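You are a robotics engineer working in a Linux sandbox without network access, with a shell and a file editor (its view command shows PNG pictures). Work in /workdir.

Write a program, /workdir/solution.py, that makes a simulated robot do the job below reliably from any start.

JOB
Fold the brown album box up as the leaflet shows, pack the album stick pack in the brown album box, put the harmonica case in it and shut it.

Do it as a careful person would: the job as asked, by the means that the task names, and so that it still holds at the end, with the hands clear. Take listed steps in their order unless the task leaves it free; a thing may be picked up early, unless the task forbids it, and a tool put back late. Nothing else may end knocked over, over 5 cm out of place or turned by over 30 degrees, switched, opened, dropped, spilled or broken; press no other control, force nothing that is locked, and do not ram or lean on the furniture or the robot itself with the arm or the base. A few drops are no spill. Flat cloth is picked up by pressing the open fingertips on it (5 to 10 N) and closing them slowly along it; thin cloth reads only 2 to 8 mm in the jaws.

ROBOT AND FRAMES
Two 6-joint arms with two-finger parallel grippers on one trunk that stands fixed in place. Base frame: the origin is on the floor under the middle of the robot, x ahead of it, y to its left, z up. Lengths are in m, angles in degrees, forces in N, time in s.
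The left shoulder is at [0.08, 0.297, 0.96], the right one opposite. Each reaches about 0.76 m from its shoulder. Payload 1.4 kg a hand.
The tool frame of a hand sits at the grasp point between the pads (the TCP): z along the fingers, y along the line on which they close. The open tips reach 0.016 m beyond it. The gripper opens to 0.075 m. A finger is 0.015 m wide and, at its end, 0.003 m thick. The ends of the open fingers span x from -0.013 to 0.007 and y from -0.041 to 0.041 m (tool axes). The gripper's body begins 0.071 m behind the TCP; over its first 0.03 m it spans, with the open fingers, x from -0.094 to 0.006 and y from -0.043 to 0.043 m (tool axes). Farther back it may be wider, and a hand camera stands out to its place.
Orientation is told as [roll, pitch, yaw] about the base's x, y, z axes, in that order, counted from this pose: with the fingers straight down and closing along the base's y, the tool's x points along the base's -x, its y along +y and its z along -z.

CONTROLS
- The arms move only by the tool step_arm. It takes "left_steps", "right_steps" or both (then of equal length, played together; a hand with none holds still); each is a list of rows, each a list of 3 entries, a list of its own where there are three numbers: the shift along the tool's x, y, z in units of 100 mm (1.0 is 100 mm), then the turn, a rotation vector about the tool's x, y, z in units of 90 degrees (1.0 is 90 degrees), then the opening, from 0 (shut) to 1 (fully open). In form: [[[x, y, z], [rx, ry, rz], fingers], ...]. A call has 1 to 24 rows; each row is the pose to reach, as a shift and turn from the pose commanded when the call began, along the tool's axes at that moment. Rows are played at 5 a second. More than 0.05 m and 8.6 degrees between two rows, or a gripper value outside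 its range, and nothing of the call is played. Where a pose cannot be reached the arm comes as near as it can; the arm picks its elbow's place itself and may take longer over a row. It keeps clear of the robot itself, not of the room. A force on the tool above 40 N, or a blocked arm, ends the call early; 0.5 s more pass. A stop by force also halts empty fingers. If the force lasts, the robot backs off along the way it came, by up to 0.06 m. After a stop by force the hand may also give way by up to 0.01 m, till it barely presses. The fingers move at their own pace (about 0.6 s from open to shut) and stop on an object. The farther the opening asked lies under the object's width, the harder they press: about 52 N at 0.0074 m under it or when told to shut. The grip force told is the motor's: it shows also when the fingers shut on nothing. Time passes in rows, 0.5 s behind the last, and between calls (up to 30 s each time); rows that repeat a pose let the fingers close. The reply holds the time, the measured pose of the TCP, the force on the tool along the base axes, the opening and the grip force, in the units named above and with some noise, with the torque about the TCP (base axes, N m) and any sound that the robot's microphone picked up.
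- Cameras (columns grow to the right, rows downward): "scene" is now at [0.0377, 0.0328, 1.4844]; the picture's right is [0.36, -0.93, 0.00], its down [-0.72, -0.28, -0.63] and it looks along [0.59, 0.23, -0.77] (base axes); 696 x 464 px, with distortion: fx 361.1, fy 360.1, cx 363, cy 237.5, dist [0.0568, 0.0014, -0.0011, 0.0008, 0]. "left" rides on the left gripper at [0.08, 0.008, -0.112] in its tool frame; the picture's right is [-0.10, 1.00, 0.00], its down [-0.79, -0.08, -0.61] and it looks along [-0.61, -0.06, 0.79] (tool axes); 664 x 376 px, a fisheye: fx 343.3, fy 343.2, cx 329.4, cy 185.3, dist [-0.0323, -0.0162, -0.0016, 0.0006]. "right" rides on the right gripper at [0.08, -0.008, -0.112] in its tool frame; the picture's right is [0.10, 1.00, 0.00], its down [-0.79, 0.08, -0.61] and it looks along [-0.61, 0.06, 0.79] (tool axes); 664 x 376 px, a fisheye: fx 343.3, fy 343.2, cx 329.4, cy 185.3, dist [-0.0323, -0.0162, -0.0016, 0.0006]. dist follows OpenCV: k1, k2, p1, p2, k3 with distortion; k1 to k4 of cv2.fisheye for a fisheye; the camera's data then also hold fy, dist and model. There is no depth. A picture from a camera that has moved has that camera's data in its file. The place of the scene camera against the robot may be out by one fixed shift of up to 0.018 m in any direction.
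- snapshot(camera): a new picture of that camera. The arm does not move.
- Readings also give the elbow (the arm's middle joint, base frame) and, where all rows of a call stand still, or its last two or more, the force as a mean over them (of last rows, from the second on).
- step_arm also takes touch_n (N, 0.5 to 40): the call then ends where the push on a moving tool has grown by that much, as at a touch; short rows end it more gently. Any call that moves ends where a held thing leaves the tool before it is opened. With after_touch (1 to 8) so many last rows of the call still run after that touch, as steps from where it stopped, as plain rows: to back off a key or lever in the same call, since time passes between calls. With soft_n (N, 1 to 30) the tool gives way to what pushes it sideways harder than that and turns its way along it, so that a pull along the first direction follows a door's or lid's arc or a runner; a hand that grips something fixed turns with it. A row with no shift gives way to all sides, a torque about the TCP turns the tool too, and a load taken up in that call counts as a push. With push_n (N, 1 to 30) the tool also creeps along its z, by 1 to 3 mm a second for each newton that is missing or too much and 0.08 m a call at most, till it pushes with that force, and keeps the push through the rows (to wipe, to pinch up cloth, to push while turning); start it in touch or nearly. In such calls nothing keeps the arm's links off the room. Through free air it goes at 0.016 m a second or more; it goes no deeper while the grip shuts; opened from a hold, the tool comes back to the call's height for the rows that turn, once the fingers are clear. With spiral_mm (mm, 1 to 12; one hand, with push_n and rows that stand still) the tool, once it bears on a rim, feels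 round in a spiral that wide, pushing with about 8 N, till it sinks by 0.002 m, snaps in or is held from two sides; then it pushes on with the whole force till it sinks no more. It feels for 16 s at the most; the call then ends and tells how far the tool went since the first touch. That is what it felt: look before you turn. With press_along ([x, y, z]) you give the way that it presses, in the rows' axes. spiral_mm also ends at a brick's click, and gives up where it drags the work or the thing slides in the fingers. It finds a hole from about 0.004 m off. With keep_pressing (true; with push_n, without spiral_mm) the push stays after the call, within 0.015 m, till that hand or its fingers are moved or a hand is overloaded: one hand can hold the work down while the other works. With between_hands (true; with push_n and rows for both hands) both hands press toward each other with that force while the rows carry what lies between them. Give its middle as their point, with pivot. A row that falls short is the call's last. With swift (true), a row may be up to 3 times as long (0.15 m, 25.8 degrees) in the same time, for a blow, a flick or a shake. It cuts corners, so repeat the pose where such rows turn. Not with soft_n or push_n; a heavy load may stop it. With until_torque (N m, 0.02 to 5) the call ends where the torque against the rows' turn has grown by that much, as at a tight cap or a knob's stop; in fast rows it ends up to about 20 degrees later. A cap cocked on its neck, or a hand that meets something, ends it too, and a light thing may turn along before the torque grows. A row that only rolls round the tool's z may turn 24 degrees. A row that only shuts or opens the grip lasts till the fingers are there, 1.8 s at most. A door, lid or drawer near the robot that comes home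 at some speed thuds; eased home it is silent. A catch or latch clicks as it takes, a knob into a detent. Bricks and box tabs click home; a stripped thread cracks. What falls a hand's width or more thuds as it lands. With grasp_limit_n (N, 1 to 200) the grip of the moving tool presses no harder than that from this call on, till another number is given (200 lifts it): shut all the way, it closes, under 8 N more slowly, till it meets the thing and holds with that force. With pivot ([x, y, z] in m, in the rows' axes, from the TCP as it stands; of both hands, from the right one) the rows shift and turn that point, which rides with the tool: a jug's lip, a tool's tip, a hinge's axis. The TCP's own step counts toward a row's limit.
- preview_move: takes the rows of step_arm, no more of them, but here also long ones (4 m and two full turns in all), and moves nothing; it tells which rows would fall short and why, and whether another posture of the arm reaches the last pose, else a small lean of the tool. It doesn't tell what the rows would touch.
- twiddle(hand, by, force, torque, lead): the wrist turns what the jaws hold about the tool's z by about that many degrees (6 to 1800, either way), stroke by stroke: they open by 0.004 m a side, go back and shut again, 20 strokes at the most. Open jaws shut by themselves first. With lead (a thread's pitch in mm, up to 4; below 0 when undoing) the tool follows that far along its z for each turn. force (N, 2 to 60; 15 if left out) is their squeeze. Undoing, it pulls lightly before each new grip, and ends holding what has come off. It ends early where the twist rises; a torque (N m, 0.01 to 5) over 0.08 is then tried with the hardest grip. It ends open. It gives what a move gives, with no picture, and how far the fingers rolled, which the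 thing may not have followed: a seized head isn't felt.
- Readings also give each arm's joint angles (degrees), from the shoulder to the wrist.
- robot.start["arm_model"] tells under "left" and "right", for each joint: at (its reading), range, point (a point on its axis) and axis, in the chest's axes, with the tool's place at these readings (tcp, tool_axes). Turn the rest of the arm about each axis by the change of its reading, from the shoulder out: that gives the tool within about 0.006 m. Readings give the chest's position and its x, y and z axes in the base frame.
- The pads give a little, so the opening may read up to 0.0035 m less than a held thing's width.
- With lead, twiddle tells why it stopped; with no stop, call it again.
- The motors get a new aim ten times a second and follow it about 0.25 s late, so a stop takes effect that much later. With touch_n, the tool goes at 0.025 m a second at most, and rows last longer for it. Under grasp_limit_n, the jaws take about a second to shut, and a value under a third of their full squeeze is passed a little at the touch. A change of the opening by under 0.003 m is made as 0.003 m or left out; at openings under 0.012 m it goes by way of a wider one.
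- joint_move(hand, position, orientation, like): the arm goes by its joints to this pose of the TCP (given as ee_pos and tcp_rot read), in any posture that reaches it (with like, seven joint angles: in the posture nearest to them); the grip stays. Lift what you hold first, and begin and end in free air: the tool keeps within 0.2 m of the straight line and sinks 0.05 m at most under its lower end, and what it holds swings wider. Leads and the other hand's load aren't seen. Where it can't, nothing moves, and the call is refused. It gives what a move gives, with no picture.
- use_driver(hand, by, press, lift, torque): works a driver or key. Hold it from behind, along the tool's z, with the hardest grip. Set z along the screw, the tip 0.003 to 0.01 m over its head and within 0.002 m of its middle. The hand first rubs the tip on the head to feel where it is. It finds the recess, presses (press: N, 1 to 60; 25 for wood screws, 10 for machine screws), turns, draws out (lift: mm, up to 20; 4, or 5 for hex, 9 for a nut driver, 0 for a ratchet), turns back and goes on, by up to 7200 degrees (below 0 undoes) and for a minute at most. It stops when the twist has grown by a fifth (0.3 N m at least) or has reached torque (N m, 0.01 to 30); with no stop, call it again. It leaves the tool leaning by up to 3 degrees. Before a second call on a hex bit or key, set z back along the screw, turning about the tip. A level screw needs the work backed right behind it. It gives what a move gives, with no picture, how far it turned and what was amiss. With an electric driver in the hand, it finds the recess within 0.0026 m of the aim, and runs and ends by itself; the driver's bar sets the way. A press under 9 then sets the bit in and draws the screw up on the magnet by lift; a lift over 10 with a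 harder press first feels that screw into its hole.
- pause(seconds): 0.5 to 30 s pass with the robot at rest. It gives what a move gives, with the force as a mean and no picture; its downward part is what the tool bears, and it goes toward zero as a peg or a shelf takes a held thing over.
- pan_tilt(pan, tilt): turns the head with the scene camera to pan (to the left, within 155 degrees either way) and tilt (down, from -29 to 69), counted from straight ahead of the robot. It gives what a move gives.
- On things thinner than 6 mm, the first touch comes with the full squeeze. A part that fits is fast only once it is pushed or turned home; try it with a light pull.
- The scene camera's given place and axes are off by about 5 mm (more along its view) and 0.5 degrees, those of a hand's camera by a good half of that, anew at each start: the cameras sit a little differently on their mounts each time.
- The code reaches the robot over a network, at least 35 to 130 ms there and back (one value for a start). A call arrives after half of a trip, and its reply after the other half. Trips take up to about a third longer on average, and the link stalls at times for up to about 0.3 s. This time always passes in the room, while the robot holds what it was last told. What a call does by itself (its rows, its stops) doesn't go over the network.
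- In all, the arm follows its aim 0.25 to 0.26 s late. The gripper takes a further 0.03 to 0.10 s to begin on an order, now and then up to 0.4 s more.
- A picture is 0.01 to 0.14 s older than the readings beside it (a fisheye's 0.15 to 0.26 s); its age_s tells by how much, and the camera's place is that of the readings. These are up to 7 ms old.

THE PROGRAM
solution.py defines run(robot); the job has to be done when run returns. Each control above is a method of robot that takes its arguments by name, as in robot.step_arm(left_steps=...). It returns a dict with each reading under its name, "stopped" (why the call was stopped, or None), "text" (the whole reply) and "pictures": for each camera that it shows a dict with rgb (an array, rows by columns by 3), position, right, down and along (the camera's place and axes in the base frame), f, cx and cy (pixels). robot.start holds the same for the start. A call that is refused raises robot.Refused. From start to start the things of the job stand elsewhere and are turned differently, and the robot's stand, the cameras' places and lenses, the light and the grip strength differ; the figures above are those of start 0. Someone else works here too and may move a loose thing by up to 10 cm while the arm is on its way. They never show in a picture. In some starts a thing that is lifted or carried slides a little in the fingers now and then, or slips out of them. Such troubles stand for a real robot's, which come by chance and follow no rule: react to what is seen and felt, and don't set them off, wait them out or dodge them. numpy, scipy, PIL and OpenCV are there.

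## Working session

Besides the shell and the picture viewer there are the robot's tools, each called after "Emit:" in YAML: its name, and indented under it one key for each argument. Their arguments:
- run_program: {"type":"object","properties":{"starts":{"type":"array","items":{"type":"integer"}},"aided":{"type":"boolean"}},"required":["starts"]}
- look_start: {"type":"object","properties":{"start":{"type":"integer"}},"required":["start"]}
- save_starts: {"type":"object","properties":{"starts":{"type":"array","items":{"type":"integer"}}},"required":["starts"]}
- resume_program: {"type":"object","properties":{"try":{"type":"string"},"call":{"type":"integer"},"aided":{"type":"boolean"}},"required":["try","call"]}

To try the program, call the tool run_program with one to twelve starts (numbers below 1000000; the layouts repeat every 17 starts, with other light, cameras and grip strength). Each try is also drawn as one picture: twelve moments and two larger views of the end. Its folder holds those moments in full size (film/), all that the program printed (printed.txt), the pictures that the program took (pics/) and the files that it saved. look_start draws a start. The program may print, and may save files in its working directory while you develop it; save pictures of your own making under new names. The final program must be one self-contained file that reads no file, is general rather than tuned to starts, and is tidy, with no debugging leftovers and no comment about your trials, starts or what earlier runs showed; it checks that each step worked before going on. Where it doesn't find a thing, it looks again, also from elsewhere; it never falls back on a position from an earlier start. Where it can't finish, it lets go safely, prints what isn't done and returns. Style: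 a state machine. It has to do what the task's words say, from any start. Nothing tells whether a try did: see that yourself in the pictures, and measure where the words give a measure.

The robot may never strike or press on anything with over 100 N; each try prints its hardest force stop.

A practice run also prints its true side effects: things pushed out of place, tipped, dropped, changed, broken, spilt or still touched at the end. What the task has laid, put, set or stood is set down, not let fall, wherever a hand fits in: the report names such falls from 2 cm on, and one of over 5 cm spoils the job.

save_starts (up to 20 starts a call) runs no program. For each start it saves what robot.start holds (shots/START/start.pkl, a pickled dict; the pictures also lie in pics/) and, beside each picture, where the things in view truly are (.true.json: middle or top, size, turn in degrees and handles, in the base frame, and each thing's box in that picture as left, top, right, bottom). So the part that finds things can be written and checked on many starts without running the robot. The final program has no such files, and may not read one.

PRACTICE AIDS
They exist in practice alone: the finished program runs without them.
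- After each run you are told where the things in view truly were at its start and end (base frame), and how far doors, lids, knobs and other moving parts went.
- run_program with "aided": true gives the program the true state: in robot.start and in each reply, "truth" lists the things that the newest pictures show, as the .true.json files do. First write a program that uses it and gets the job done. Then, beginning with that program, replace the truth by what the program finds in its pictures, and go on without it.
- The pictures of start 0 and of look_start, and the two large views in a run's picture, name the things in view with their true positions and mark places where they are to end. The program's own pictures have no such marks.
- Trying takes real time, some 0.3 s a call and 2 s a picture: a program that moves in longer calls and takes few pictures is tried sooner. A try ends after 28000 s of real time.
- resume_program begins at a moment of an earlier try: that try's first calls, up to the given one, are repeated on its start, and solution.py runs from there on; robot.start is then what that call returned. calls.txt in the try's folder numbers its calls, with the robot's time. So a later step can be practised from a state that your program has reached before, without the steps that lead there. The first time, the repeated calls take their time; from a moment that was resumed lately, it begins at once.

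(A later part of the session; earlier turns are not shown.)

```bash
cd /workdir/dev; cat src/70_job.py
```

```text
# ---------------------------------------------------------------- the job

EARS = ("front ear L", "front ear R", "back ear L", "back ear R")


class Job(Bench):
    """The states of the job. Each does one piece of work, looks at what came of it and names the next state."""

    # What is left to do in each state, and how often it may be entered.
    STATES = {
        "survey": ("find the blank and the items", 4),
        "calibrate": ("measure the hands against the blank", 1),
        "sides": ("fold the sides up", 18),
        "ears": ("turn the ears in", 14),
        "front": ("roll the front wall over the ears and lock it", 4),
        "pack": ("pack the items", 12),
        "fetch": ("draw an item nearer", 8),
        "wings": ("fold the lid's wings and flap", 18),
        "lid": ("bring the lid over", 3),
        "tuck": ("tuck the flap in and press the lid shut", 6),
        "check": ("make sure that the lid stays shut", 3),
    }

    def __init__(self, robot):
        super().__init__(robot)
        self.goals = {}         # how far each crease is to be overbent next time
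        self.ironed = dict.fromkeys(CREASES, 0)
        self.cast = None        # the arms that shut the lid, and their ways
        self.steps = {}
        flips, leans = (1, -1), (0, 10, -10, 20, -20)
        for crease in ("side L", "side R"):
            self.steps[crease] = Role(ROOT, Folder, [crease], (0, 25, -25), flips, leans)
        for crease in EARS:
            self.steps[crease] = Role(ROOT, EarTurner, [crease], flips, (0, 15, 30))
        self.steps["front"] = Relay(Role(["left"], Pitcher, *Pitcher.WAYS), Role(["left"], Presser, *Presser.WAYS),
                                    Role(["right"], Roller, *Roller.WAYS))
        for crease, along in (("wing R", -15), ("wing L", 15), ("flap", 0)):
            self.steps[crease] = Role(ROOT, Folder, [crease], [along], flips, leans)
        self.steps["lid"] = Duet(Role(["left"], Closer, *Closer.WAYS), Role(["right"], Tucker, *Tucker.WAYS))

    def ahead(self, step):
        """This step and the next few that are still to be done."""
        later = list(self.steps)[list(self.steps).index(step) + 1:]
        return [self.steps[name] for name in [step] + [n for n in later if n not in CREASES or self.angle(n) < 75][:6]]

    # -- finding things

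    def survey(self, attempt):
        for arm in self.arms.values():
            self.park(arm)
        self.rig.call("pan_tilt", pan=(20, 5, 35, 15)[attempt], tilt=(52, 48, 55, 42)[attempt])
        self.rig.call("pause", seconds=0.5)
        view, belief = self.rig.view("scene"), self.belief
        chart = Chart(WORKSPACE, 0.75, 0.005)
        blank = Chart((0, 0), 0.37, 0.005).fill(CARD.slabs(CARD.frames((0, 0, 0), {})), 0.02)
        footing, _ = chart.search(chart.warp(belief.camera(view)[0], view.card), blank, 180)
        belief.reset(belief.part["box"], [*footing.place[:2] * 1000, footing.turn], (30, 30, 5))
        x, cov, share = belief.fit_card(view, belief.x, (5, 3, 3))
        if share < 0.55:
            return "survey"
        belief.x, belief.cov = x, cov
        self.overview = view
        return "calibrate" if self.map_table() else "survey"

    def map_table(self):
        """Reads the table, the leaflet and the items from the head's picture."""
        camera, items = self.belief.camera(self.overview)[0], packing_list()
        table, leaflet = find_table_and_leaflet(self.overview, camera, self.belief.frames())
        if table is None or not all(item.find(self.overview, camera, table) for item in items):
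            return False
        self.site, self.loose = Site(table, leaflet), items
        return True

    def calibrate(self, attempt):
        for hand in ("right", "left"):
            arm, seen = self.call_on(hand), 0
            for place, lean, roll, bank in (((-10, 30, 150), 10, 0, 0), ((-30, -20, 110), 20, 70, 10),
                                            ((-20, 60, 120), 0, -70, -10), ((-10, -40, 90), 30, -20, 0)):
                at = on_card(self.belief.frames(), *place)
                away = (at - ROOT[hand]) * (1, 1, 0)
                at += unit(away) * (np.clip(np.linalg.norm(away), 0.3, 0.47) - np.linalg.norm(away))
                pose = Pose(at, rot(unit(away) * bank) @ facing(bearing(away), lean, roll), FULL_OPEN)
                if self.site.room(hand, [pose])[0] > 5:
                    self.travel(arm, pose)
                    view = self.rig.view(hand)
                    if not seen:
                        self.belief.fit_fingers(view)
                    seen += locate(self.belief, view, span=0.06, turn=8)
            if not seen:
                raise Trouble(f"the {hand} hand's camera does not find the blank")
        self.belief.reset(self.belief.part["jitter"], 0, Belief.JITTER)
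        self.map_table()
        self.planner, self.overview = Planner(self.site, self.belief.box), None
        return "sides"

    def sight(self, item, arm, pose):
        """Measures an item with a hand's camera; tells whether it lay where it was thought to."""
        before = item.footing
        self.travel(arm, pose)
        for name in (arm.hand, "scene"):
            view = self.rig.view(name)
            if item.find(view, self.belief.camera(view)[0], self.site.table):
                item.footing = Footing(item.footing.place, before.turn + wrap(item.footing.turn - before.turn, 180))
                return name != "scene" and np.linalg.norm(item.footing.place - before.place) < 0.02 \
                    and abs(item.footing.turn - before.turn) < 12
            self.park(arm)
        for pan, tilt in ((-10, 45), (40, 55), (10, 62)):
            self.rig.call("pan_tilt", pan=pan, tilt=tilt)
            self.rig.call("pause", seconds=0.5)
            view = self.rig.view("scene")
            if item.find(view, self.belief.camera(view)[0], self.site.table):
                return False
        raise Trouble(f"the {item.name} is not to be seen")

    # -- folding

    def fold(self, crease, overbend):
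        """Gives a short panel the one stroke that suits how far up it stands."""
        (arm, way), = self.make_room(self.ahead(crease))
        stroke, angle = self.get_ready(arm, Folder, way), self.angle(crease)
        under = [stroke.toe((stroke.length + 8, up), stroke.scooping_tilt(angle), 50) for up in (0, 50)]
        if angle >= 42:
            goal = stroke.iron(arm, angle, self.goals.get(crease, overbend))
            self.touched(**{crease: (angle - 8, 75, 110)})
        elif stroke.edge_height(angle) > 12 and self.site.room(arm.hand, under)[0] > 2:
            stroke.scoop(arm, angle)
            self.touched(**{crease: (0, 54, 75)})
        else:
            stroke.lift(arm, angle)
            self.touched(**{crease: (0, angle + 12, 55)})
        self.get_ready(arm, Folder, way)
        if angle >= 42:
            self.goals[crease] = min(goal + np.clip(1.6 * (88 - self.angle(crease)), 4, 12), 172)
        self.ironed[crease] += angle >= 65

    def stands(self, crease, least):
        """Whether a panel is far enough up; a little less will do for each time that it has been gone over."""
        return self.angle(crease) >= least - 3 * self.ironed[crease]

    def sides(self, attempt):
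        low = [side for side in ("side L", "side R") if not self.stands(side, 84)]
        if not low:
            return "ears"
        self.fold(max(low, key=lambda side: (self.angle(side) > 8, self.steps[side].best(self.site, [self.belief.box])[0])),
                  145)
        return "sides"

    def ears(self, attempt):
        for crease in EARS:
            least, overbend = (79, 148) if crease.startswith("front") else (83, 158)
            if self.angle(crease) < least and self.goals.get(crease, 0) < 180:
                if crease.startswith("back") and self.angle("front") < 45 and self.route_for(self.ahead(crease))[1] < 6:
                    continue        # there is room for this ear only once the front is folded
                (arm, way), = self.make_room(self.ahead(crease))
                self.look(arm, EarTurner(self.belief.frames(), *way).vantage(self.angle(crease)))
                goal = min(self.goals.get(crease, overbend), 166)
                EarTurner(self.belief.frames(), *way).swing(arm, self.angle(crease), goal)
                self.touched(**{crease: (0, 85, 110)})
                self.look(arm, EarTurner(self.belief.frames(), *way).vantage(85))
                self.goals[crease] = self.goals.get(crease, overbend) + 9 * (self.angle(crease) > 65)
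                return "ears"
        return "front" if self.angle("front") < 45 else "pack"

    def front(self, attempt):
        (holder, grip), (arm, way) = self.make_room(self.ahead("front"))
        self.park(holder)
        roller = self.get_ready(arm, Roller, way)
        self.travel(arm, roller.pose((170, 170), 0, -30, 0))
        hold, roller = self.get_ready(holder, Pitcher, grip), Roller(self.belief.frames(), *way)
        hold.take(holder)
        planned = roller.origin
        roller.raise_wall(arm, holder, hold)
        roller.roll(arm)
        roller.clamp(arm)
        hold.origin = holder.here().at - (hold.pose(0).at - hold.origin)
        hold.leave(holder)
        self.belief.reset(self.belief.part["box"], self.belief.box + (roller.origin - planned) * (1000, 1000, 0), (5, 5, 3))
        for crease, angle in (("front", 90), ("top", 86), ("inner", 94), ("side L", 89), ("side R", 90),
                              *((ear, 90) for ear in EARS[:2])):
            self.belief.reset(self.belief.slot(crease), angle, 2)
        presser = Presser(self.belief.frames(), *self.steps["front"].sequel(self.site, self.belief.box, ("right", way)))
        self.travel(holder, presser.pose(45))
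        roller.lock(arm, holder, presser)
        self.touched(front=(40, 90, 92), back=(0, 8, 20))
        self.park(holder)
        self.get_ready(arm, Roller, way)
        if self.rig.clicks < 2 or self.angle("front") < 82:
            raise Trouble("the front wall's tabs are not home")
        return "ears"

    # -- packing

    def grasps(self, item, hand, lean):
        """The room that a hand with this lean has at an item, and the footing from which it has the most."""
        packer, rated = Packer(self.belief.frames(), item, 0, lean), []
        for turn in (0, 180):
            footing = Footing(item.footing.place, item.footing.turn + turn)
            low = packer.pose(footing, 0, 16)
            rated.append((min(self.site.room(hand, [low, packer.pose(footing, 60, 16), packer.vantage(footing)])[0],
                              self.leeway(low.tcp, low.R, low.width, item) + 4), footing))
        return max(rated, key=lambda r: r[0])

    def pack(self, attempt):
        if not self.loose:
            return "wings"
        item = self.loose[0]
        role = Role(ROOT, Packer, [item], *Packer.WAYS)
        role.strokes = {cast: packer for cast, packer in role.strokes.items()
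                        if self.grasps(item, cast[0][0], packer.lean)[0] > 6}
        if not role.strokes or self.planner.chart(role).max() < 6:
            return "fetch"
        (arm, way), = self.make_room([role] + self.ahead("wing R"))
        packer = self.get_ready(arm, Packer, way)
        item.footing = self.grasps(item, arm.hand, packer.lean)[1]
        if not self.sight(item, arm, packer.vantage(item.footing)):
            return "pack"
        self.watcher = None
        if packer.take(arm) and packer.carry(arm, self.obstacles(item)):
            item.footing = packer.berth
        packer.release(arm)
        self.sight(item, arm, packer.vantage(item.footing))
        corners = abs((item.corners() - on_card(self.belief.frames(), 0, 0, 0)) @ self.belief.frames()[0][0]) * 1000
        if (corners.max(0)[:2] < (86, 68)).all():
            self.loose.remove(item)
        self.touched()
        return "pack"

    def fetch(self, attempt):
        item = self.loose[0]
        rated = []
        for hand, (lean, roll) in product(ROOT, Puller.WAYS):
            puller, start = Puller(hand, item, lean, roll), item.footing.place
            low = puller.pose(start, press=4)
            room = min(self.site.room(hand, [low, puller.pose(start, 35)])[0], self.leeway(low.tcp, low.R, 0, item))
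            if room > 2:
                goal, worth = self.clear_spot(puller)
                rated.append((worth + 6 * min(room, 10) - lean / 4, puller, goal))
        if not rated:
            raise Trouble(f"the {item.name} is out of reach")
        _, puller, goal = max(rated, key=lambda r: r[0])
        arm, start = self.call_on(puller.hand), item.footing.place
        outlook = ROOT[arm.hand] + unit((start - ROOT[arm.hand]) * (1, 1, 0)) * min(
            np.linalg.norm((start - ROOT[arm.hand])[:2]) - 0.04, 0.56)
        pose = Pose((*outlook[:2], TABLE + 0.11), facing(bearing(start - ROOT[arm.hand]), 25), FULL_OPEN)
        if self.sight(item, arm, pose):
            self.travel(arm, puller.pose(item.footing.place, 35))
            puller.draw(arm, goal)
            item.footing = Footing(goal, item.footing.turn)
            self.sight(item, arm, Pose(goal + EZ * 0.11, facing(bearing(goal - ROOT[arm.hand]), 10), FULL_OPEN))
        return "pack"

    def clear_spot(self, puller):
        """The best place to which an item can be drawn, and its worth."""
        item, root, things = puller.item, ROOT[puller.hand], self.obstacles(puller.item)[:, :2]
        start, rim = item.footing.place, item.top()[::2] - item.footing.place
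        goals = start + [(*polar(r, a), 0) for r in np.arange(0.04, 0.3, 0.025) for a in range(0, 360, 15)]
        reach, apart = np.linalg.norm((goals - root)[:, :2], axis=1), cKDTree(things)
        clear = apart.query((np.linspace(start, goals, 9)[:, :, None] + rim)[..., :2])[0].min(-1)
        clear = np.minimum(clear, self.site.clearance(np.linspace(start, goals, 9)) - 0.06)
        worth = 1000 * (np.minimum(clear[-1], 0.045) * 3 + np.minimum(self.site.inside_edge(goals), 0.1) * 2
                        - np.maximum(abs(reach - 0.41) - 0.05, 0) - np.linalg.norm(goals - start, axis=1) / 10)
        worth -= 1000 * ((clear.min(0) < np.minimum(clear[0] - 0.003, 0.015)) | (self.site.inside_edge(goals) < 0.05))
        for i in np.argsort(-worth)[:40]:
            if self.site.room(puller.hand, [puller.pose(goals[i], up) for up in (0, 50)])[0] > 4:
                return goals[i], worth[i]
        return start, -1000

    # -- shutting

    def wings(self, attempt):
        for crease, least in (("wing R", 42), ("wing L", 42), ("flap", 38), ("wing L", 88), ("wing R", 88)):
            if not self.stands(crease, least):
                self.fold(crease, 164)
                return "wings"
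        return "lid"

    def lid_angles(self):
        return [self.angle(crease) for crease in ("back", "lid", "flap")]

    def watch_lid(self, total, flap):
        """Measures the lid, which should stand at about these angles, from where the tucking hand is."""
        arm, way = self.cast[1]
        self.belief.reset(self.belief.slot("back"), 89, 1.5)
        self.touched(lid=(total - 103, total - 89, total - 75), flap=flap)
        self.glance(arm)
        return Tucker(self.belief.frames(), *way)

    def lid(self, attempt):
        (closer, reach), (arm, way) = self.cast = self.make_room(self.ahead("lid"))
        self.park(closer)
        tucker, start = self.get_ready(arm, Tucker, way), self.lid_angles()[:2]
        lid = self.get_ready(closer, Closer, reach) if sum(start) < 35 else Closer(self.belief.frames(), *reach)
        self.travel(closer, lid.entry(*start))
        arm.glide(tucker.hold(40), tucker.hold(10))
        arm.glide(tucker.hold(press=14), speed=0.02)
        taken = arm.here().at
        lid.sweep(closer, *start)
        lid.origin = lid.origin + (arm.here().at - taken) * (1, 1, 0)
        if not lid.settle(closer):
            lid.leave(closer)
            self.let_go()
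            return "check"
        arm.glide(tucker.hold(press=2), tucker.pose((15, 66), 0, -40, 0), tucker.pose((45, 85), 0, -45, 0), tucker.aside())
        return "tuck"

    def tuck(self, attempt):
        (closer, reach), (arm, _) = self.cast
        for _ in range(2):
            tucker = self.watch_lid(Closer.AJAR, (30, min(self.angle("flap"), 60), 75))
            lid, (back, fold, flap) = Closer(self.belief.frames(), *reach), self.lid_angles()
            if self.unsure:
                break
            lid.bear(closer, back + fold)
            for _ in range(2):
                self.rig.follow({closer: lid.astride(lid.AJAR)}, 0.012)
                closer.lead = closer.lead * EZ
            if abs(back + fold - lid.AJAR) < 5:
                break
        if not self.unsure:
            tucker.bend(arm, closer, back, lid.AJAR, flap)
            tucker = self.watch_lid(156, (85, 95, 105))
            tucker.lower(arm, closer)
            tucker.press(arm)
            if not self.is_shut(self.rig.view(arm.hand), ((88, 60, 55),)):
                return "tuck"
        lid.leave(closer)
        self.let_go()
        return "check"

    def is_shut(self, view, other_ways):
        """Whether the lid is down, rather than standing in one of these other ways."""
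        self.touched()
        guesses = [dict(back=(back - 12, back, min(back + 12, 91)), lid=(lid - 15, lid, lid + 15), flap=(15, flap, 95))
                   for back, lid, flap in ((89, 85, 87), *other_ways)]
        if not any(best_guess(self.belief, view, guesses, *search) for search in ((0.03, 4), (0.14, 32))):
            raise Trouble("the box is not found as it should be")
        return sum(self.lid_angles()[:2]) > 172

    def check(self, attempt):
        self.rig.call("pause", seconds=10)
        sprung = ((89, 55, 55), (62, 52, 55), (40, 60, 55), (50, 20, 55), (25, 15, 55), (5, 15, 55))
        return "done" if self.is_shut(self.rig.view("scene"), sprung) else "lid"

    def let_go(self):
        """Opens both hands where they are, and takes them up and away."""
        for arm in self.arms.values():
            here, arm.lead = arm.here(), np.zeros(3)
            loose = here.but(width=min(here.width + 0.02, FULL_OPEN))
            arm.glide(loose, dwell=3, grasp_limit_n=200)
            arm.glide(loose.but(at=here.at + EZ * max(0, TABLE + 0.1 - here.at[2])))
        for arm in self.arms.values():
            self.park(arm)

    def work(self, state="survey"):
        entered = dict.fromkeys(self.STATES, 0)
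        try:
            while state != "done":
                if entered[state] == self.STATES[state][1]:
                    raise Trouble("it did not come right in several tries")
                entered[state] += 1
                state = getattr(self, state)(entered[state] - 1)
            print("The box is folded, packed and shut.")
        except (Trouble, self.rig.robot.Refused) as trouble:
            left = [task for task, _ in list(self.STATES.values())[list(self.STATES).index(state):]]
            print(f"Stopped, as {trouble}. Not done: {'; '.join(left)}.")
            self.let_go()


def run(robot):
    Job(robot).work()
```

```bash
cd /workdir/dev; cat src/55_strokes.py
```

```text
class Pitcher(WallHolder):
    """Holds a side wall and pitches the box, so that its front comes off the table."""

    WAYS = (("side L", "side R"), (28, 48), (1, -1), range(0, 25, 5))

    @property
    def outline(self):
        return [self.pose(0, WIDE, 55), self.pose(0, press=14), self.pose(Roller.PITCH)]

    @property
    def duet(self):
        return [self.pose(Roller.PITCH)] * 2 + [self.pose(0, press=14)] * 3


class Roller(Straddle):
    """Pushes the front wall up and rolls its inner wall over the ears and down into the box."""

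    PITCH = 30
    WAYS = ((0, 35, -35), (1, -1), range(-25, 26, 5))
    # The inner fingertip's place, the hand's tilt, the gap, the push inward and the push down.
    OVER = ((2, 83, -15, 0, 2, 0), (-11, 83, -15, 0, 3, 0), (-23, 79, -15, 0, 5.5, 2), (-31, 74, -15, 10, 5, 3.5))
    ASTRIDE = ((-33, 73, -15, 68, 4.5, 3.5), (-34, 72, -31, 68, 4.5, 3.5), (-38, 68, -31, 47, 4.5, 4.5))
    DOWN = ((-43, 57, -21, 48, 3.5, 6), (-43, 48, -13, 46, 3.5, 7), (-39, 40, -8, 40, 3.5, 9), (-32, 31, -3, 33, 3, 10),
            (-30, 18, 0, 30, 3, 10), (-27, 7, 0, 27, 3, 8))

    def __init__(self, frames, along, flip, lean):
        super().__init__(frames, "front", along, flip, lean)
        self.cost += abs(along) / 10

    @property
    def outline(self):
        return [self.vantage()] + self.duet

    @property
    def duet(self):
        return [self.tip((80, 100), -35), self.tip((-10, 165), -20)] + [
            self.station(*station) for station in (self.OVER[2], self.DOWN[1], self.DOWN[-1])]

    def vantage(self):
        return self.pose((10, 120), 0, 0, WIDE)

    def tip(self, place, tilt, gap=0, **loads):
        return self.pose(place, -gap / 2 - 1.5, tilt, gap, **loads)

    def station(self, out, up, tilt, gap, inward, press):
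        return self.tip((out, up), tilt, gap, inward=inward, press=press)

    @staticmethod
    def crease_at(pitch):
        return polar(2 * HALF_Y, pitch) - (2 * HALF_Y, 0)

    def behind(self, front, slope, along, pitch):
        """The place behind the inner wall when the front wall and itself have these slopes."""
        wall = polar(48.9, front) + polar(6.5, front + 0.25 * (slope - front))
        return self.crease_at(pitch) + wall + polar(along, slope) + polar(3, slope - 90)

    def raise_wall(self, arm, holder, hold):
        """Gets behind the front while the other hand pitches the box, and stands it up as the box comes level."""
        rig, taken = arm.rig, holder.here().at
        holder.glide(*[hold.pose(p, press=1) for p in np.linspace(0, self.PITCH, 6)], spin=25)
        start = self.crease_at(self.PITCH) + polar(107, self.PITCH - 2) - polar(30, 65)
        middle = self.behind(65, 70, 28, self.PITCH)
        arm.glide(self.tip(start + (45, 50), -35), self.tip(start + (16, 0), -35))
        for pose in (self.tip((start + middle) / 2 + 5, -35, inward=0.2), self.tip(middle, -30, inward=0.4),
                     self.tip(self.behind(78, 86, 30, self.PITCH), -20, inward=0.7)):
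            rig.follow({arm: pose}, 0.008, speed=0.04)
        pitches = np.linspace(self.PITCH, 0, 16)[1:]
        rig.move({arm: [self.tip(self.behind(78, 86, 30, p), -20, inward=1) for p in pitches],
                  holder: [hold.pose(p, press=1) for p in pitches]}, speed=0.2)
        holder.glide(hold.pose(0, press=14))
        self.origin = self.origin + (holder.here().at - taken) * (1, 1, 0)

    def roll(self, arm):
        """Takes the inner wall over the ears and down, leaning harder wherever it holds back."""
        arm.lead = np.zeros(3)
        for out, up, tilt, gap, inward, press in self.OVER:
            for extra in range(4):
                arm.glide(self.station(out, up, tilt, gap, inward + extra, press), speed=0.04)
                if self.measure(arm, -arm.width * 500 - 1.5)[0] < out + 7:
                    break
        for station in self.ASTRIDE:
            arm.glide(self.station(*station), dwell=2, spin=20)
        for out, up, tilt, gap, inward, press in self.DOWN:
            for extra in range(4):
                arm.glide(self.station(out, up, tilt, gap - 2 * extra, inward, press + 3 * extra), speed=0.04)
                if self.measure(arm, -arm.width * 500 - 1.5)[1] < up + 7:
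                    break

    def pinch(self, gap):
        return self.pose((1.5, 2), max(gap, 9) / 2, 0, max(gap, 9), press=3, inward=3 * (gap > 15),
                         squeeze=max(9 - gap, 0))

    def clamp(self, arm):
        """Pinches the two walls together at their foot."""
        arm.glide(self.pinch(19), dwell=2)
        arm.glide(self.pinch(0), dwell=5)
        self.origin = self.origin + self.out * (self.measure(arm)[0] + 3) / 1000

    def lock(self, arm, other, presser):
        """Eases the pinch while the other hand presses on the wall's top, till the tabs click into their slots."""
        other.glide(presser.pose(8))
        for press in (16, 22, 26, 30):
            other.glide(presser.pose(press=press), speed=0.02, dwell=2)
            for gap in (10, 13, 0):
                if arm.rig.clicks < 2:
                    arm.glide(self.pinch(gap), dwell=4)
            if arm.rig.clicks >= 2:
                break
        other.glide(presser.pose(press=1), presser.pose(60))
        arm.glide(self.pose((-3, 5), 0, 0, 28), dwell=2)
        arm.glide(self.pose((-3, 75), 0, 0, 28))


class Presser:
    """Presses on one end of the front wall's top with the shut fingertips."""

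    WAYS = ((-75, 75), (1, -1), range(5, 50, 10))

    def __init__(self, frames, x, flip, lean):
        self.at = on_card(frames, x, 5 - HALF_Y, WALL + 4)
        self.R = frames[0][0] @ rot(EY * np.sign(x) * lean) @ facing(90 * flip)
        self.cost = lean / 15

    @property
    def outline(self):
        return [self.pose(60), self.pose(press=22)]

    @property
    def duet(self):
        return [self.pose(press=22)]

    def pose(self, up=0, press=0):
        return Pose(self.at + EZ * up / 1000, self.R, 0, TIP - EX * 0.003, -EZ * press)


class Packer:
    """Holds an item by its long sides; the hand may lean along the item."""

    WAYS = ((0, 180), range(-20, 45, 5))

    def __init__(self, frames, item, turn, lean):
        self.item, self.lean, self.cost = item, lean, abs(lean) / 10
        self.berth = Footing(on_card(frames, item.berth, 0, 0), bearing(frames[0][0][:, 1]) + turn)

    @property
    def outline(self):
        return [self.vantage(self.berth), self.pose(self.berth, 70, WIDE), self.pose(self.berth, THICK)]

    def vantage(self, footing):
        pose = self.pose(footing, 0, WIDE)
        back = pose.R @ (0.02, 0, -0.075)
        return pose.but(at=pose.at + back + EZ * (0.07 - back[2]))

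    def pose(self, footing, up, spare=0, press=0, shut=False):
        """The fingertips are at the item when that stands `up` mm over this footing."""
        return Pose(footing.place + EZ * (up + 7) / 1000, facing(footing.turn, self.lean),
                    min(self.item.size[1] + spare / 1000, FULL_OPEN), push=-EZ * press, aim=0 if shut else None)

    def holds(self, arm):
        return abs(arm.width - self.item.size[1]) < 0.006

    def take(self, arm):
        footing = self.item.footing
        arm.glide(self.pose(footing, 35, 20), self.pose(footing, 0, 20), speed=0.05)
        arm.glide(self.pose(footing, 0, 3), dwell=1)
        arm.glide(self.pose(footing, 0, shut=True), dwell=8, grasp_limit_n=25)
        return self.holds(arm)

    def carry(self, arm, obstacles):
        """Takes the item to its berth, no higher than need be; tells whether it got there."""
        ends = (self.item.footing, self.berth)
        places = np.linspace(ends[0].place, ends[1].place, 16)
        turns = np.linspace(*[wrap(end.turn - bearing(end.place - ROOT[arm.hand])) for end in ends], 16)
        near = np.linalg.norm((places[:, None] - obstacles)[..., :2], axis=-1) < 0.085
        ups = ndimage.maximum_filter1d(np.where(near, obstacles[:, 2] - TABLE, 0).max(1) * 1000 + 13, 3)
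        way = [self.pose(Footing(place, turn + bearing(place - ROOT[arm.hand])), up, shut=True)
               for place, turn, up in zip(places, turns, ups)]
        for part in (way[:1], way[1:8], way[8:], [self.pose(self.berth, 14, shut=True)]):
            arm.glide(*part, speed=0.1)
            if not self.holds(arm):
                return False
        arm.glide(self.pose(self.berth, THICK, press=3, shut=True), speed=0.02)
        return True

    def release(self, arm):
        here = arm.here().but(width=min(self.item.size[1] + 0.014, FULL_OPEN))
        arm.glide(here, dwell=3, grasp_limit_n=200)
        arm.glide(here.but(at=(*here.at[:2], TABLE + 0.08)))


class Puller:
    """Draws an item nearer with the shut fingertips pressed on its top."""

    WAYS = [(lean, roll) for lean in range(0, 64, 7) for roll in (0, 90, -90) if roll or lean < 45]

    def __init__(self, hand, item, lean, roll):
        self.hand, self.item, self.lean, self.roll = hand, item, lean, roll

    def pose(self, place, up=0, press=0, pull=(0, 0, 0)):
        R = facing(bearing(place - ROOT[self.hand]), self.lean, self.roll)
        return Pose((*place[:2], TABLE + self.item.size[2] + up / 1000), R, 0,
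                    TIP - np.sign(R[2].round(2)) * (0.005, 0.003, 0), pull - EZ * press)

    def draw(self, arm, goal):
        start = self.item.footing.place
        arm.glide(self.pose(start, 35), self.pose(start, 10))
        arm.glide(self.pose(start, press=4), speed=0.02)
        arm.glide(*[self.pose(at, press=4, pull=unit(goal - start) * 1.5) for at in np.linspace(start, goal, 6)],
                  speed=0.05)
        arm.glide(self.pose(goal), self.pose(goal, 50))


class Closer(Straddle):
    """Lifts the lid and brings it over; `total` is the lid's fold plus that of the back wall."""

    AJAR = 149
    WAYS = ((1, -1), range(-25, 26, 5))

    def __init__(self, frames, flip, lean):
        super().__init__(frames, "back", 0, flip, lean)
        self.reach, self.proud = 48, 0      # where the finger bears at last: how far in, and how far off the lid

    @property
    def outline(self):
        return [self.pose((200, 120), 0, -15, WIDE), self.entry(0, 0), self.tip((228, 3), -50), self.under(193, 30),
                self.under(193, 54), self.under(62, 25), self.behind(90, 12, 75)] + self.duet

    @property
    def duet(self):
        return [self.astride(self.AJAR)] * 2

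    def tip(self, place, tilt, gap=0, **loads):
        return self.pose(place, -gap / 2 - 3, tilt, gap, **loads)

    def under(self, radius, slope, force=0):
        """The fingertips are this far from the foot of the back wall, and push it round."""
        return self.tip(polar(radius, slope), -50, inward=force * sin(slope), press=-force * cos(slope))

    def behind(self, back, lid, along, force=0):
        """The fingertips push on the lid, this far from its crease."""
        total = back + lid
        return self.tip(polar(48.9, back) + polar(along, total) + polar(THICK / 2, total - 90),
                        np.interp(total, (70, 100), (-50, -45)), inward=force * sin(total), press=-force * cos(total))

    def lid_height(self, total):
        return 48.9 - (self.reach * sin(total) + THICK / 2) / cos(total)

    def astride(self, total, inward=1, press=3):
        """One finger bears on the lid, and the other backs the back wall."""
        return self.tip((-self.reach, self.lid_height(total) + self.proud), -45,
                        min((self.reach + 2) / cos(45) - 3, WIDE), inward=inward, press=press)

    def entry(self, back, lid):
        """Where the hand begins: behind the back wall if that stands up, or else beyond the lid's end."""
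        return self.under(100, 28) if back + lid > 62 else self.tip(polar(48.9, back) + polar(196, back + lid) + (0, 40), -50)

    def lift(self, arm, slope):
        """Gets under the end of the lid, lifts it and slides down to its root."""
        if slope < 12:
            arm.glide(self.tip((232, 12), -50))
            arm.glide(self.tip((228, 3), -50, press=2), self.tip((195, 3), -50, press=1, inward=1.5), speed=0.02)
            arm.rig.follow({arm: self.tip((192, 12), -50, inward=1.5)}, 0.008, speed=0.03)
            arm.lead = np.zeros(3)
        else:
            arm.glide(self.under(240, slope - 10), self.under(190, slope - 10))
        arm.glide(*[self.under(191, angle, 1.2) for angle in np.linspace(max(slope, 10), 54, 5)], speed=0.06)
        arm.glide(self.under(62, 25))

    def sweep(self, arm, back, lid):
        """Stands the back wall up before it bends the lid, as else the wings would run into the ears."""
        if back + lid <= 62:
            self.lift(arm, back + 0.75 * lid)
        lid = max(lid, 8)
        arm.glide(*[self.behind(angle, lid, 12, 3.5) for angle in (30, 45, 60, 75, 90)], speed=0.04)
        for fold, along, force in ((12, 75, 2), (24, 75, 3.5), (36, 68, 3.5), (46, 62, 3.5)):
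            if fold > lid:
                arm.rig.follow({arm: self.behind(90, fold, along, force)}, 0.012)
        arm.glide(self.tip((-44, 92), -45, WIDE, inward=3, press=2), speed=0.04, dwell=2)

    def settle(self, arm):
        """Presses the lid down till it is ajar, and stops pushing the box; tells whether it went."""
        for total in (143, 147, self.AJAR):
            arm.rig.follow({arm: self.astride(total, 2.5)}, 0.012)
        out, up = self.measure(arm, -arm.width * 500 - 3)
        self.reach, arm.lead = np.clip(-out, 36, 53), arm.lead * EZ
        arm.glide(self.astride(self.AJAR))
        return -out > 32 and up < self.lid_height(self.AJAR) + 12

    def bear(self, arm, total):
        """Notes where the finger is on a lid that is seen to stand at this angle."""
        out, up = self.measure(arm, -arm.width * 500 - 3)
        self.reach = np.clip(-out, 36, 53)
        self.proud = np.clip(up - self.lid_height(total), -8, 8)

    def leave(self, arm):
        arm.lead = np.zeros(3)
        arm.glide(*[self.tip(place, -45, WIDE) for place in ((5 - self.reach, 88), (-15, 105), (30, 110), (90, 110))],
                  speed=0.05)


class Tucker(Straddle):
    """Holds the box down while the lid comes over; then one finger leads the flap in, and the other the lid down."""

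    WAYS = Closer.WAYS
    GAP = 40

    def __init__(self, frames, flip, lean):
        super().__init__(frames, "front", 0, flip, lean)

    @property
    def outline(self):
        return [self.aside(), self.hold(40), self.hold(press=14), self.tip((-10, 138))] + self.duet

    @property
    def duet(self):
        return [self.tip((-15, 53)), self.tip((10, 27), press=7)]

    def tip(self, place, **loads):
        return self.pose(place, self.GAP / 2, -35, self.GAP, **loads)

    def hold(self, up=0, press=0):
        return self.pose((-2, 50 + up), 0, -40, 0, press=press, inward=press / 4)

    def aside(self):
        return self.pose((70, 100), 0, -45, self.GAP)

    @staticmethod
    def on_flap(back, total, flap):
        """A place on the flap's outer face, near its edge."""
        out, up = polar(48.9, back) + polar(153.1, total) + polar(31, total + flap) + polar(THICK / 2, total + flap - 90)
        return np.array([-out - 2 * HALF_Y, up])

    def lead(self, arm, closer, stations):
        """Goes through these places with these pushes, which the other hand meets behind the back wall."""
        for place, inward in stations:
            goal = self.tip(place, inward=inward, press=1.5)
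            backing = closer.goal.but(at=closer.goal.at - closer.lead, push=self.out * inward)
            arm.rig.move({arm: [goal], closer: [backing]}, speed=0.05)
            arm.catch_up(goal, 0.012)

    def bend(self, arm, closer, back, total, flap):
        above = self.on_flap(back, total - 8, flap)
        arm.glide(self.tip(above + (40, 5)), self.tip(above))
        arm.glide(self.tip(self.on_flap(back, total + 1, flap + 5), press=1), speed=0.04)
        self.lead(arm, closer, (((-4, 100), 1), ((-6, 91), 2.5), ((-12, 83), 3.5), ((-13, 81), 3.5)))

    def lower(self, arm, closer):
        self.lead(arm, closer, (((-14, 79), 3.5), ((-15, 72), 3.5), ((-15.5, 63), 3.5), ((-15.5, 54), 3.5)))
        arm.lead = arm.lead * EZ
        self.lead(arm, closer, (((-9, 57), 1), ((11, 57), 0)))

    def press(self, arm):
        arm.glide(self.tip((10, 27), press=7), speed=0.03)
        arm.rig.call("pause", seconds=10)
        arm.lead = np.zeros(3)
        arm.glide(self.tip((10, 34)), self.tip((14, 55)), self.aside(), speed=0.04)
```

```bash
cd /workdir/dev; cat src/65_bench.py; cat src/35_find.py | sed -n 1,140p
```

```text
# ---------------------------------------------------------------- the robot at its table

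class Trouble(Exception):
    """A step cannot be finished."""


class Bench:
    """Looking, moving the hands through free air and sliding the box."""

    def __init__(self, robot):
        self.rig = Rig(robot)
        self.belief, self.arms = self.rig.belief, self.rig.arms
        self.site = self.planner = None
        self.loose = []         # the items that still lie on the table
        self.unsure = {}        # the range in which each crease may be that was worked since the last look
        self.watcher = None     # the arm that took the last look, if nothing was touched since

    def angle(self, crease):
        return self.belief.angles()[crease]

    def obstacles(self, but=None):
        """Points on the tops of the things on the table."""
        return np.vstack([CARD.points(self.belief.frames(), slice(1, None, 9))]
                         + [item.top() for item in self.loose if item is not but])

    def leeway(self, p, R, width, but=None):
        """How far a hand at these poses is, in mm, from the things on the table."""
        middles, radii = hand_balls(p, R, width)
        apart = middles[..., None, :] - self.obstacles(but)
        apart[..., 2] = np.maximum(apart[..., 2], 0)
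        return (np.minimum(np.linalg.norm(apart, axis=-1).min(-1), self.site.clearance(middles)) - radii).min(-1) * 1000

    def headroom(self, arm, p, R, width):
        """How far a hand at these poses is, in mm, from the table, the things on it and the other hand."""
        other = next(a for a in self.arms.values() if a is not arm)
        (middles, radii), (others, sizes) = hand_balls(p, R, width), hand_balls(*other.tool(), other.width)
        apart = (np.linalg.norm(middles[..., None, :] - others, axis=-1) - sizes).min(-1)
        return np.minimum(self.leeway(p, R, width),
                          (np.minimum(apart, middles[..., 2] - TABLE) - 0.02 - radii).min(-1) * 1000)

    def travel(self, arm, pose):
        """Takes a hand to a pose by the lowest way that is clear."""
        def links(pose, up=0.0, back=0.0):
            home = unit((ROOT[arm.hand] - pose.tcp) * (1, 1, 0))
            q = self.belief.link_angles(arm.hand, pose.tcp + EZ * up + home * back, pose.R)[0]
            return np.clip(q, JOINT_LOW + (1, 1, 18, 1, 1, 1), JOINT_HIGH - 1)

        here, rated = arm.here(), []
        for up, back in ((0, 0), (0.03, 0), (0.07, 0.01), (0.12, 0.04), (0.17, 0.08)):
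            path = [links(here), links(here, up, back), links(pose, up, back), links(pose)]
            path = path if up else path[::3]
            samples = np.vstack([np.linspace(a, b, 3 + joint_rows(arm.hand, a, b)) for a, b in zip(path, path[1:])])
            p, R = (np.array(part) for part in zip(*[self.belief.true_link(arm.hand, q) for q in samples]))
            room = self.headroom(arm, p, R, max(pose.width, arm.width)) if self.site else np.full(2, 99)
            rated.append((min(room.min() - min(room[0] - 4, room[-1] - 4, 30), 0), -up, path))
            if rated[-1][0] == 0:
                break
        return arm.swing(max(rated, key=lambda r: r[:2])[2], pose.aim)

    def park(self, arm):
        heading = 56 * np.sign(ROOT[arm.hand][1])
        pose = Pose(ROOT[arm.hand] + (*polar(0.27, heading), 0.06), facing(heading, 15), FULL_OPEN)
        if np.linalg.norm(arm.here().at - pose.at) > 0.04:
            self.travel(arm, pose)

    def call_on(self, *hands):
        """Parks the hand that is not needed; gives the first of those that are."""
        for hand, arm in self.arms.items():
            if hand not in hands:
                self.park(arm)
        return self.arms[hands[0]]

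    def touched(self, **unsure):
        """Notes that the card was handled, and between which angles these creases may now stand."""
        self.watcher = None
        self.belief.loosen(self.belief.part["box"], (4, 4, 2))
        for crease, angle in self.belief.angles().items():
            self.belief.loosen(self.belief.slot(crease), 1.5 if abs(angle) > 3 else 0.2)
        for crease, (low, likely, high) in unsure.items():
            self.belief.reset(self.belief.slot(crease), likely, 4)
            self.unsure[crease] = (low, high)

    def glance(self, arm, span=0.03, turn=4):
        """Measures the card with a hand's camera where it is; tells whether it was found."""
        found = locate(self.belief, self.rig.view(arm.hand), self.unsure, span, turn)
        if found:
            self.watcher, self.unsure = arm, {}
        return found

    def look(self, arm, pose):
        """Measures the card with a hand's camera at this pose; where that fails, from higher up and with the head's."""
        if self.watcher is arm and np.linalg.norm(arm.here().tcp - pose.tcp) < 0.025 \
                and np.linalg.norm(rotvec(arm.here().R.T @ pose.R)) < 12:
            return
        self.belief.loosen(self.belief.part["box"], (1, 1, 0.3))
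        for up, span, turn in ((0, 0.03, 4), (0.04, 0.06, 12), (0.08, 0.12, 32)):
            self.travel(arm, pose.but(at=pose.at + EZ * up))
            if self.glance(arm, span, turn):
                return
        self.call_on(arm.hand)
        self.park(arm)
        if not locate(self.belief, self.rig.view("scene"), self.unsure, 0.15, 60):
            raise Trouble("the box is not found as it should be")
        self.travel(arm, pose)
        self.unsure = {}

    def get_ready(self, arm, kind, way):
        """Looks at the card from where a stroke begins; gives that stroke."""
        self.look(arm, kind(self.belief.frames(), *way).outline[0])
        return kind(self.belief.frames(), *way)

    def walls(self):
        """The sides that stand high enough to be taken hold of."""
        return [side for side in ("side L", "side R") if self.angle(side) > 65]

    def slide_box(self, route):
        """Slides the box along a route, as far as one grip takes it."""
        role = Role(ROOT, WallHolder, self.walls(), *WallHolder.WAYS)
        for count in range(len(route), 1, -1):
            rating, ((hand, way),) = role.best(self.site, route[:count])
            if rating > 4:
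                break
        else:
            raise Trouble("the box is out of reach")
        arm = self.call_on(hand)
        grip = self.get_ready(arm, WallHolder, way)
        if np.linalg.norm((self.belief.box - route[0]) * (1, 1, 3)) > 25:
            return
        grip.take(arm)
        stops = route[:count] + np.linspace(self.belief.box - route[0], 0, count)
        grips = [WallHolder(CARD.frames(stop, self.belief.angles()), *way) for stop in stops[1:]]
        arm.glide(*[grip.pose(0) for grip in grips], speed=0.1, spin=30, dwell=2)
        grips[-1].leave(arm)
        self.belief.reset(self.belief.part["box"], stops[-1], (5, 5, 4))
        self.touched()
        self.get_ready(arm, WallHolder, way)

    def route_for(self, steps):
        return self.planner.route(steps, self.belief.box, self.belief.angles(), self.loose)

    def make_room(self, steps):
        """Slides the box, if need be, till the first of the steps can be done; gives each role's arm and way."""
        for tried in range(6):
            rating, cast = steps[0].best(self.site, [self.belief.box])
            rating = min(rating, max(self.site.footing(self.belief.box[None])[0] * 1000 + 12, 1))
            route, promised = self.route_for(steps) if rating < 7 and self.walls() else (None, -1)
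            if rating >= 7 or rating > 0 and (tried > 2 or promised < rating + 4):
                self.call_on(*[hand for hand, _ in cast])
                return [(self.arms[hand], way) for hand, way in cast]
            if promised < 3:
                break
            self.slide_box(route)
        raise Trouble("there is no place for the box where the hands can work on it")


# ---------------------------------------------------------------- finding things on the table

class Chart:
    """A square map of the table's plane; columns run along x and rows along y."""

    def __init__(self, middle, half, cell):
        self.middle, self.cell, self.count = np.array(middle[:2], float), cell, int(half / cell)
        self.shape = (2 * self.count + 1,) * 2

    def warp(self, camera, image, falloff=0):
        """The picture laid on the table; far parts count for less by this power of their distance."""
        k = np.arange(-self.count, self.count + 1) * self.cell
        ground = np.dstack([*np.meshgrid(self.middle[0] + k, self.middle[1] + k), np.full(self.shape, TABLE)])
        rays = unit(ground - camera.place)
        pixels = np.where((rays @ camera.axes[2] > 0.1)[..., None], camera.project(ground), -9)
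        laid = cv2.remap(image.astype(np.float32), pixels.astype(np.float32), None, cv2.INTER_LINEAR)
        return laid * (abs(rays[..., 2]) ** falloff).astype(np.float32) if falloff else laid

    def fill(self, polygons, ring=0):
        """Ones within the polygons, and minus ones in a ring of this width round them."""
        mask = np.zeros(self.shape, np.float32)
        for polygon in polygons:
            corners = (np.array(polygon)[:, :2] - self.middle) / self.cell + self.count
            cv2.fillConvexPoly(mask, cv2.convexHull(np.round(corners * 8).astype(np.int32)), 1, shift=3)
        size = 2 * int(ring / self.cell) + 1
        return 2 * mask - cv2.dilate(mask, cv2.getStructuringElement(cv2.MORPH_ELLIPSE, (size, size)))

    def overlay(self, level, stencil, turns):
        """The footing of the stencil's middle at which it agrees best with the map, and how well."""
        best, middle = (-np.inf,), (len(stencil) - 1) / 2
        for turn in turns:
            turned = cv2.warpAffine(stencil, cv2.getRotationMatrix2D((middle, middle), -turn, 1), stencil.shape)
            _, score, _, corner = cv2.minMaxLoc(cv2.matchTemplate(level.astype(np.float32), turned, cv2.TM_CCORR))
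            best = max(best, (score, corner, turn))
        place = self.middle + (np.array(best[1]) + middle - self.count) * self.cell
        return Footing(place, best[2]), best[0] / abs(stencil).sum()

    def search(self, level, stencil, span):
        rough = self.overlay(level, stencil, range(-span, span + 1, 4))[0]
        return self.overlay(level, stencil, rough.turn + np.arange(-3, 3.1))


def shadow(camera, points):
    """Where the rays from the camera through these points meet the table."""
    rays = points - camera.place
    return camera.place + rays * ((TABLE - camera.place[2]) / np.minimum(rays[..., 2:], -0.01))


def rectangle(length, width):
    return np.array([(1, 1, 0), (-1, 1, 0), (-1, -1, 0), (1, -1, 0)]) * (length / 2, width / 2, 0)


class Footing:
    """Where a thing stands on the table and how it is turned."""

    def __init__(self, place, turn):
        self.place, self.turn, self.R = np.array([*place[:2], TABLE]), turn, rot(EZ * turn)

    def world(self, points):
        return self.place + np.asarray(points) @ self.R.T

    def local(self, points):
        return (points - self.place) @ self.R


WORKSPACE = (0.5, 0.15)
TABLE_SIZE = np.array([0.80, 0.935])
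LEAFLET = np.array([(x, y, z) for x, z in ((0, 0), (0.134, 0.265), (0.193, 0)) for y in (-0.21, 0.21)])


def overlay_card(belief, view, x, span, turn):
    """Slides and turns the card's shadow over the picture; gives the state at which it lies best."""
    camera, box = belief.camera(view, x)[0], belief.part["box"]
    cell, middle = 0.0025 if camera.fisheye and turn < 20 else 0.005, x[box][:2] / 1000
    chart = Chart(middle, 0.4 + span, cell)
    stencil = Chart(middle, 0.4, cell).fill([shadow(camera, slab) for slab in CARD.slabs(belief.frames(x))], 0.02)
    footing, _ = chart.search(chart.warp(camera, view.card, 2 * camera.fisheye), stencil, turn)
    x = x.copy()
    x[box] = (*footing.place[:2] * 1000, x[box][2] + footing.turn)
    return x


def scan_crease(belief, view, x, crease, angles):
    """Tries these angles of a crease against the picture; gives the state with the best."""
    camera, moving, x = belief.camera(view, x)[0], carried_by(crease), x.copy()
    still, scores = np.zeros(view.card.shape, np.uint8), []
    for i, slab in enumerate(CARD.slabs(belief.frames(x))):
        if i not in moving:
            paint_hull(still, camera, slab)
    flutes = np.minimum(view.flutes, 0.2) * (1 - view.blind)
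    for angle in angles:
        x[belief.slot(crease)] = angle
        frames, mask = belief.frames(x), still.copy()
        slabs = CARD.slabs(frames)
        for i in moving:
            paint_hull(mask, camera, slabs[i])
        _, pixels, normals = CARD.rims(frames, camera, moving)
        beside = np.maximum(sample(flutes, pixels + normals * 6), sample(flutes, pixels - normals * 6))
        scores.append(view.card[mask > 0].sum() + 400 * (sample(flutes, pixels) - beside).sum())
    x[belief.slot(crease)] = angles[np.argmax(scores)]
    return x


def locate(belief, view, unsure=None, span=0.03, turn=4):
    """Brings the belief into line with a picture; `unsure` gives the range of each crease that may be anywhere in it."""
    box, x = belief.part["box"], overlay_card(belief, view, belief.x, span, turn)
    for crease, (low, high) in (unsure or {}).items():
        x = scan_crease(belief, view, x, crease, np.arange(low, high + 1, 2.5))
    if unsure:
        x = overlay_card(belief, view, x, 0.01, 0)
    kept = belief.x.copy(), belief.cov.copy()
    for crease in unsure or ():
        belief.reset(belief.slot(crease), x[belief.slot(crease)], 6)
    belief.loosen(box, np.maximum(abs(x - belief.x)[box] - (8, 8, 3), 0))
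    x, cov, share = belief.fit_card(view, x, (10, 6, 3, 3) if view.name != "scene" else (5, 3, 3))
    belief.x, belief.cov = (x, cov) if share > 0.55 else kept
    return share if share > 0.55 else 0


def best_guess(belief, view, guesses, span, turn):
    """Locates the card from each of several guesses at its creases, and keeps what fits best."""
    kept, fits = (belief.x, belief.cov), []
    for guess in guesses:
        belief.x, belief.cov = (part.copy() for part in kept)
        for crease, (_, likely, _) in guess.items():
            belief.reset(belief.slot(crease), likely, 4)
        share = locate(belief, view, {crease: (low, high) for crease, (low, _, high) in guess.items()}, span, turn)
        fits.append((share, belief.x, belief.cov))
    share, belief.x, belief.cov = max(fits, key=lambda fit: fit[0])
    return share


def find_table_and_leaflet(view, camera, frames):
    """The table is the patch of the colour that surrounds the card; the leaflet's foot is a straight gap in it."""
    chart, frame = Chart(WORKSPACE, 1.1, 0.005), Chart((0, 0), 0.68, 0.005)
    seen = chart.warp(camera, 1 - view.blind) > 0.99
    brown, light = (chart.warp(camera, image) for image in (view.brown, np.log(view.rgb.sum(2) + 1)))
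    card = chart.fill(CARD.slabs(frames), 0.01) != 0
```

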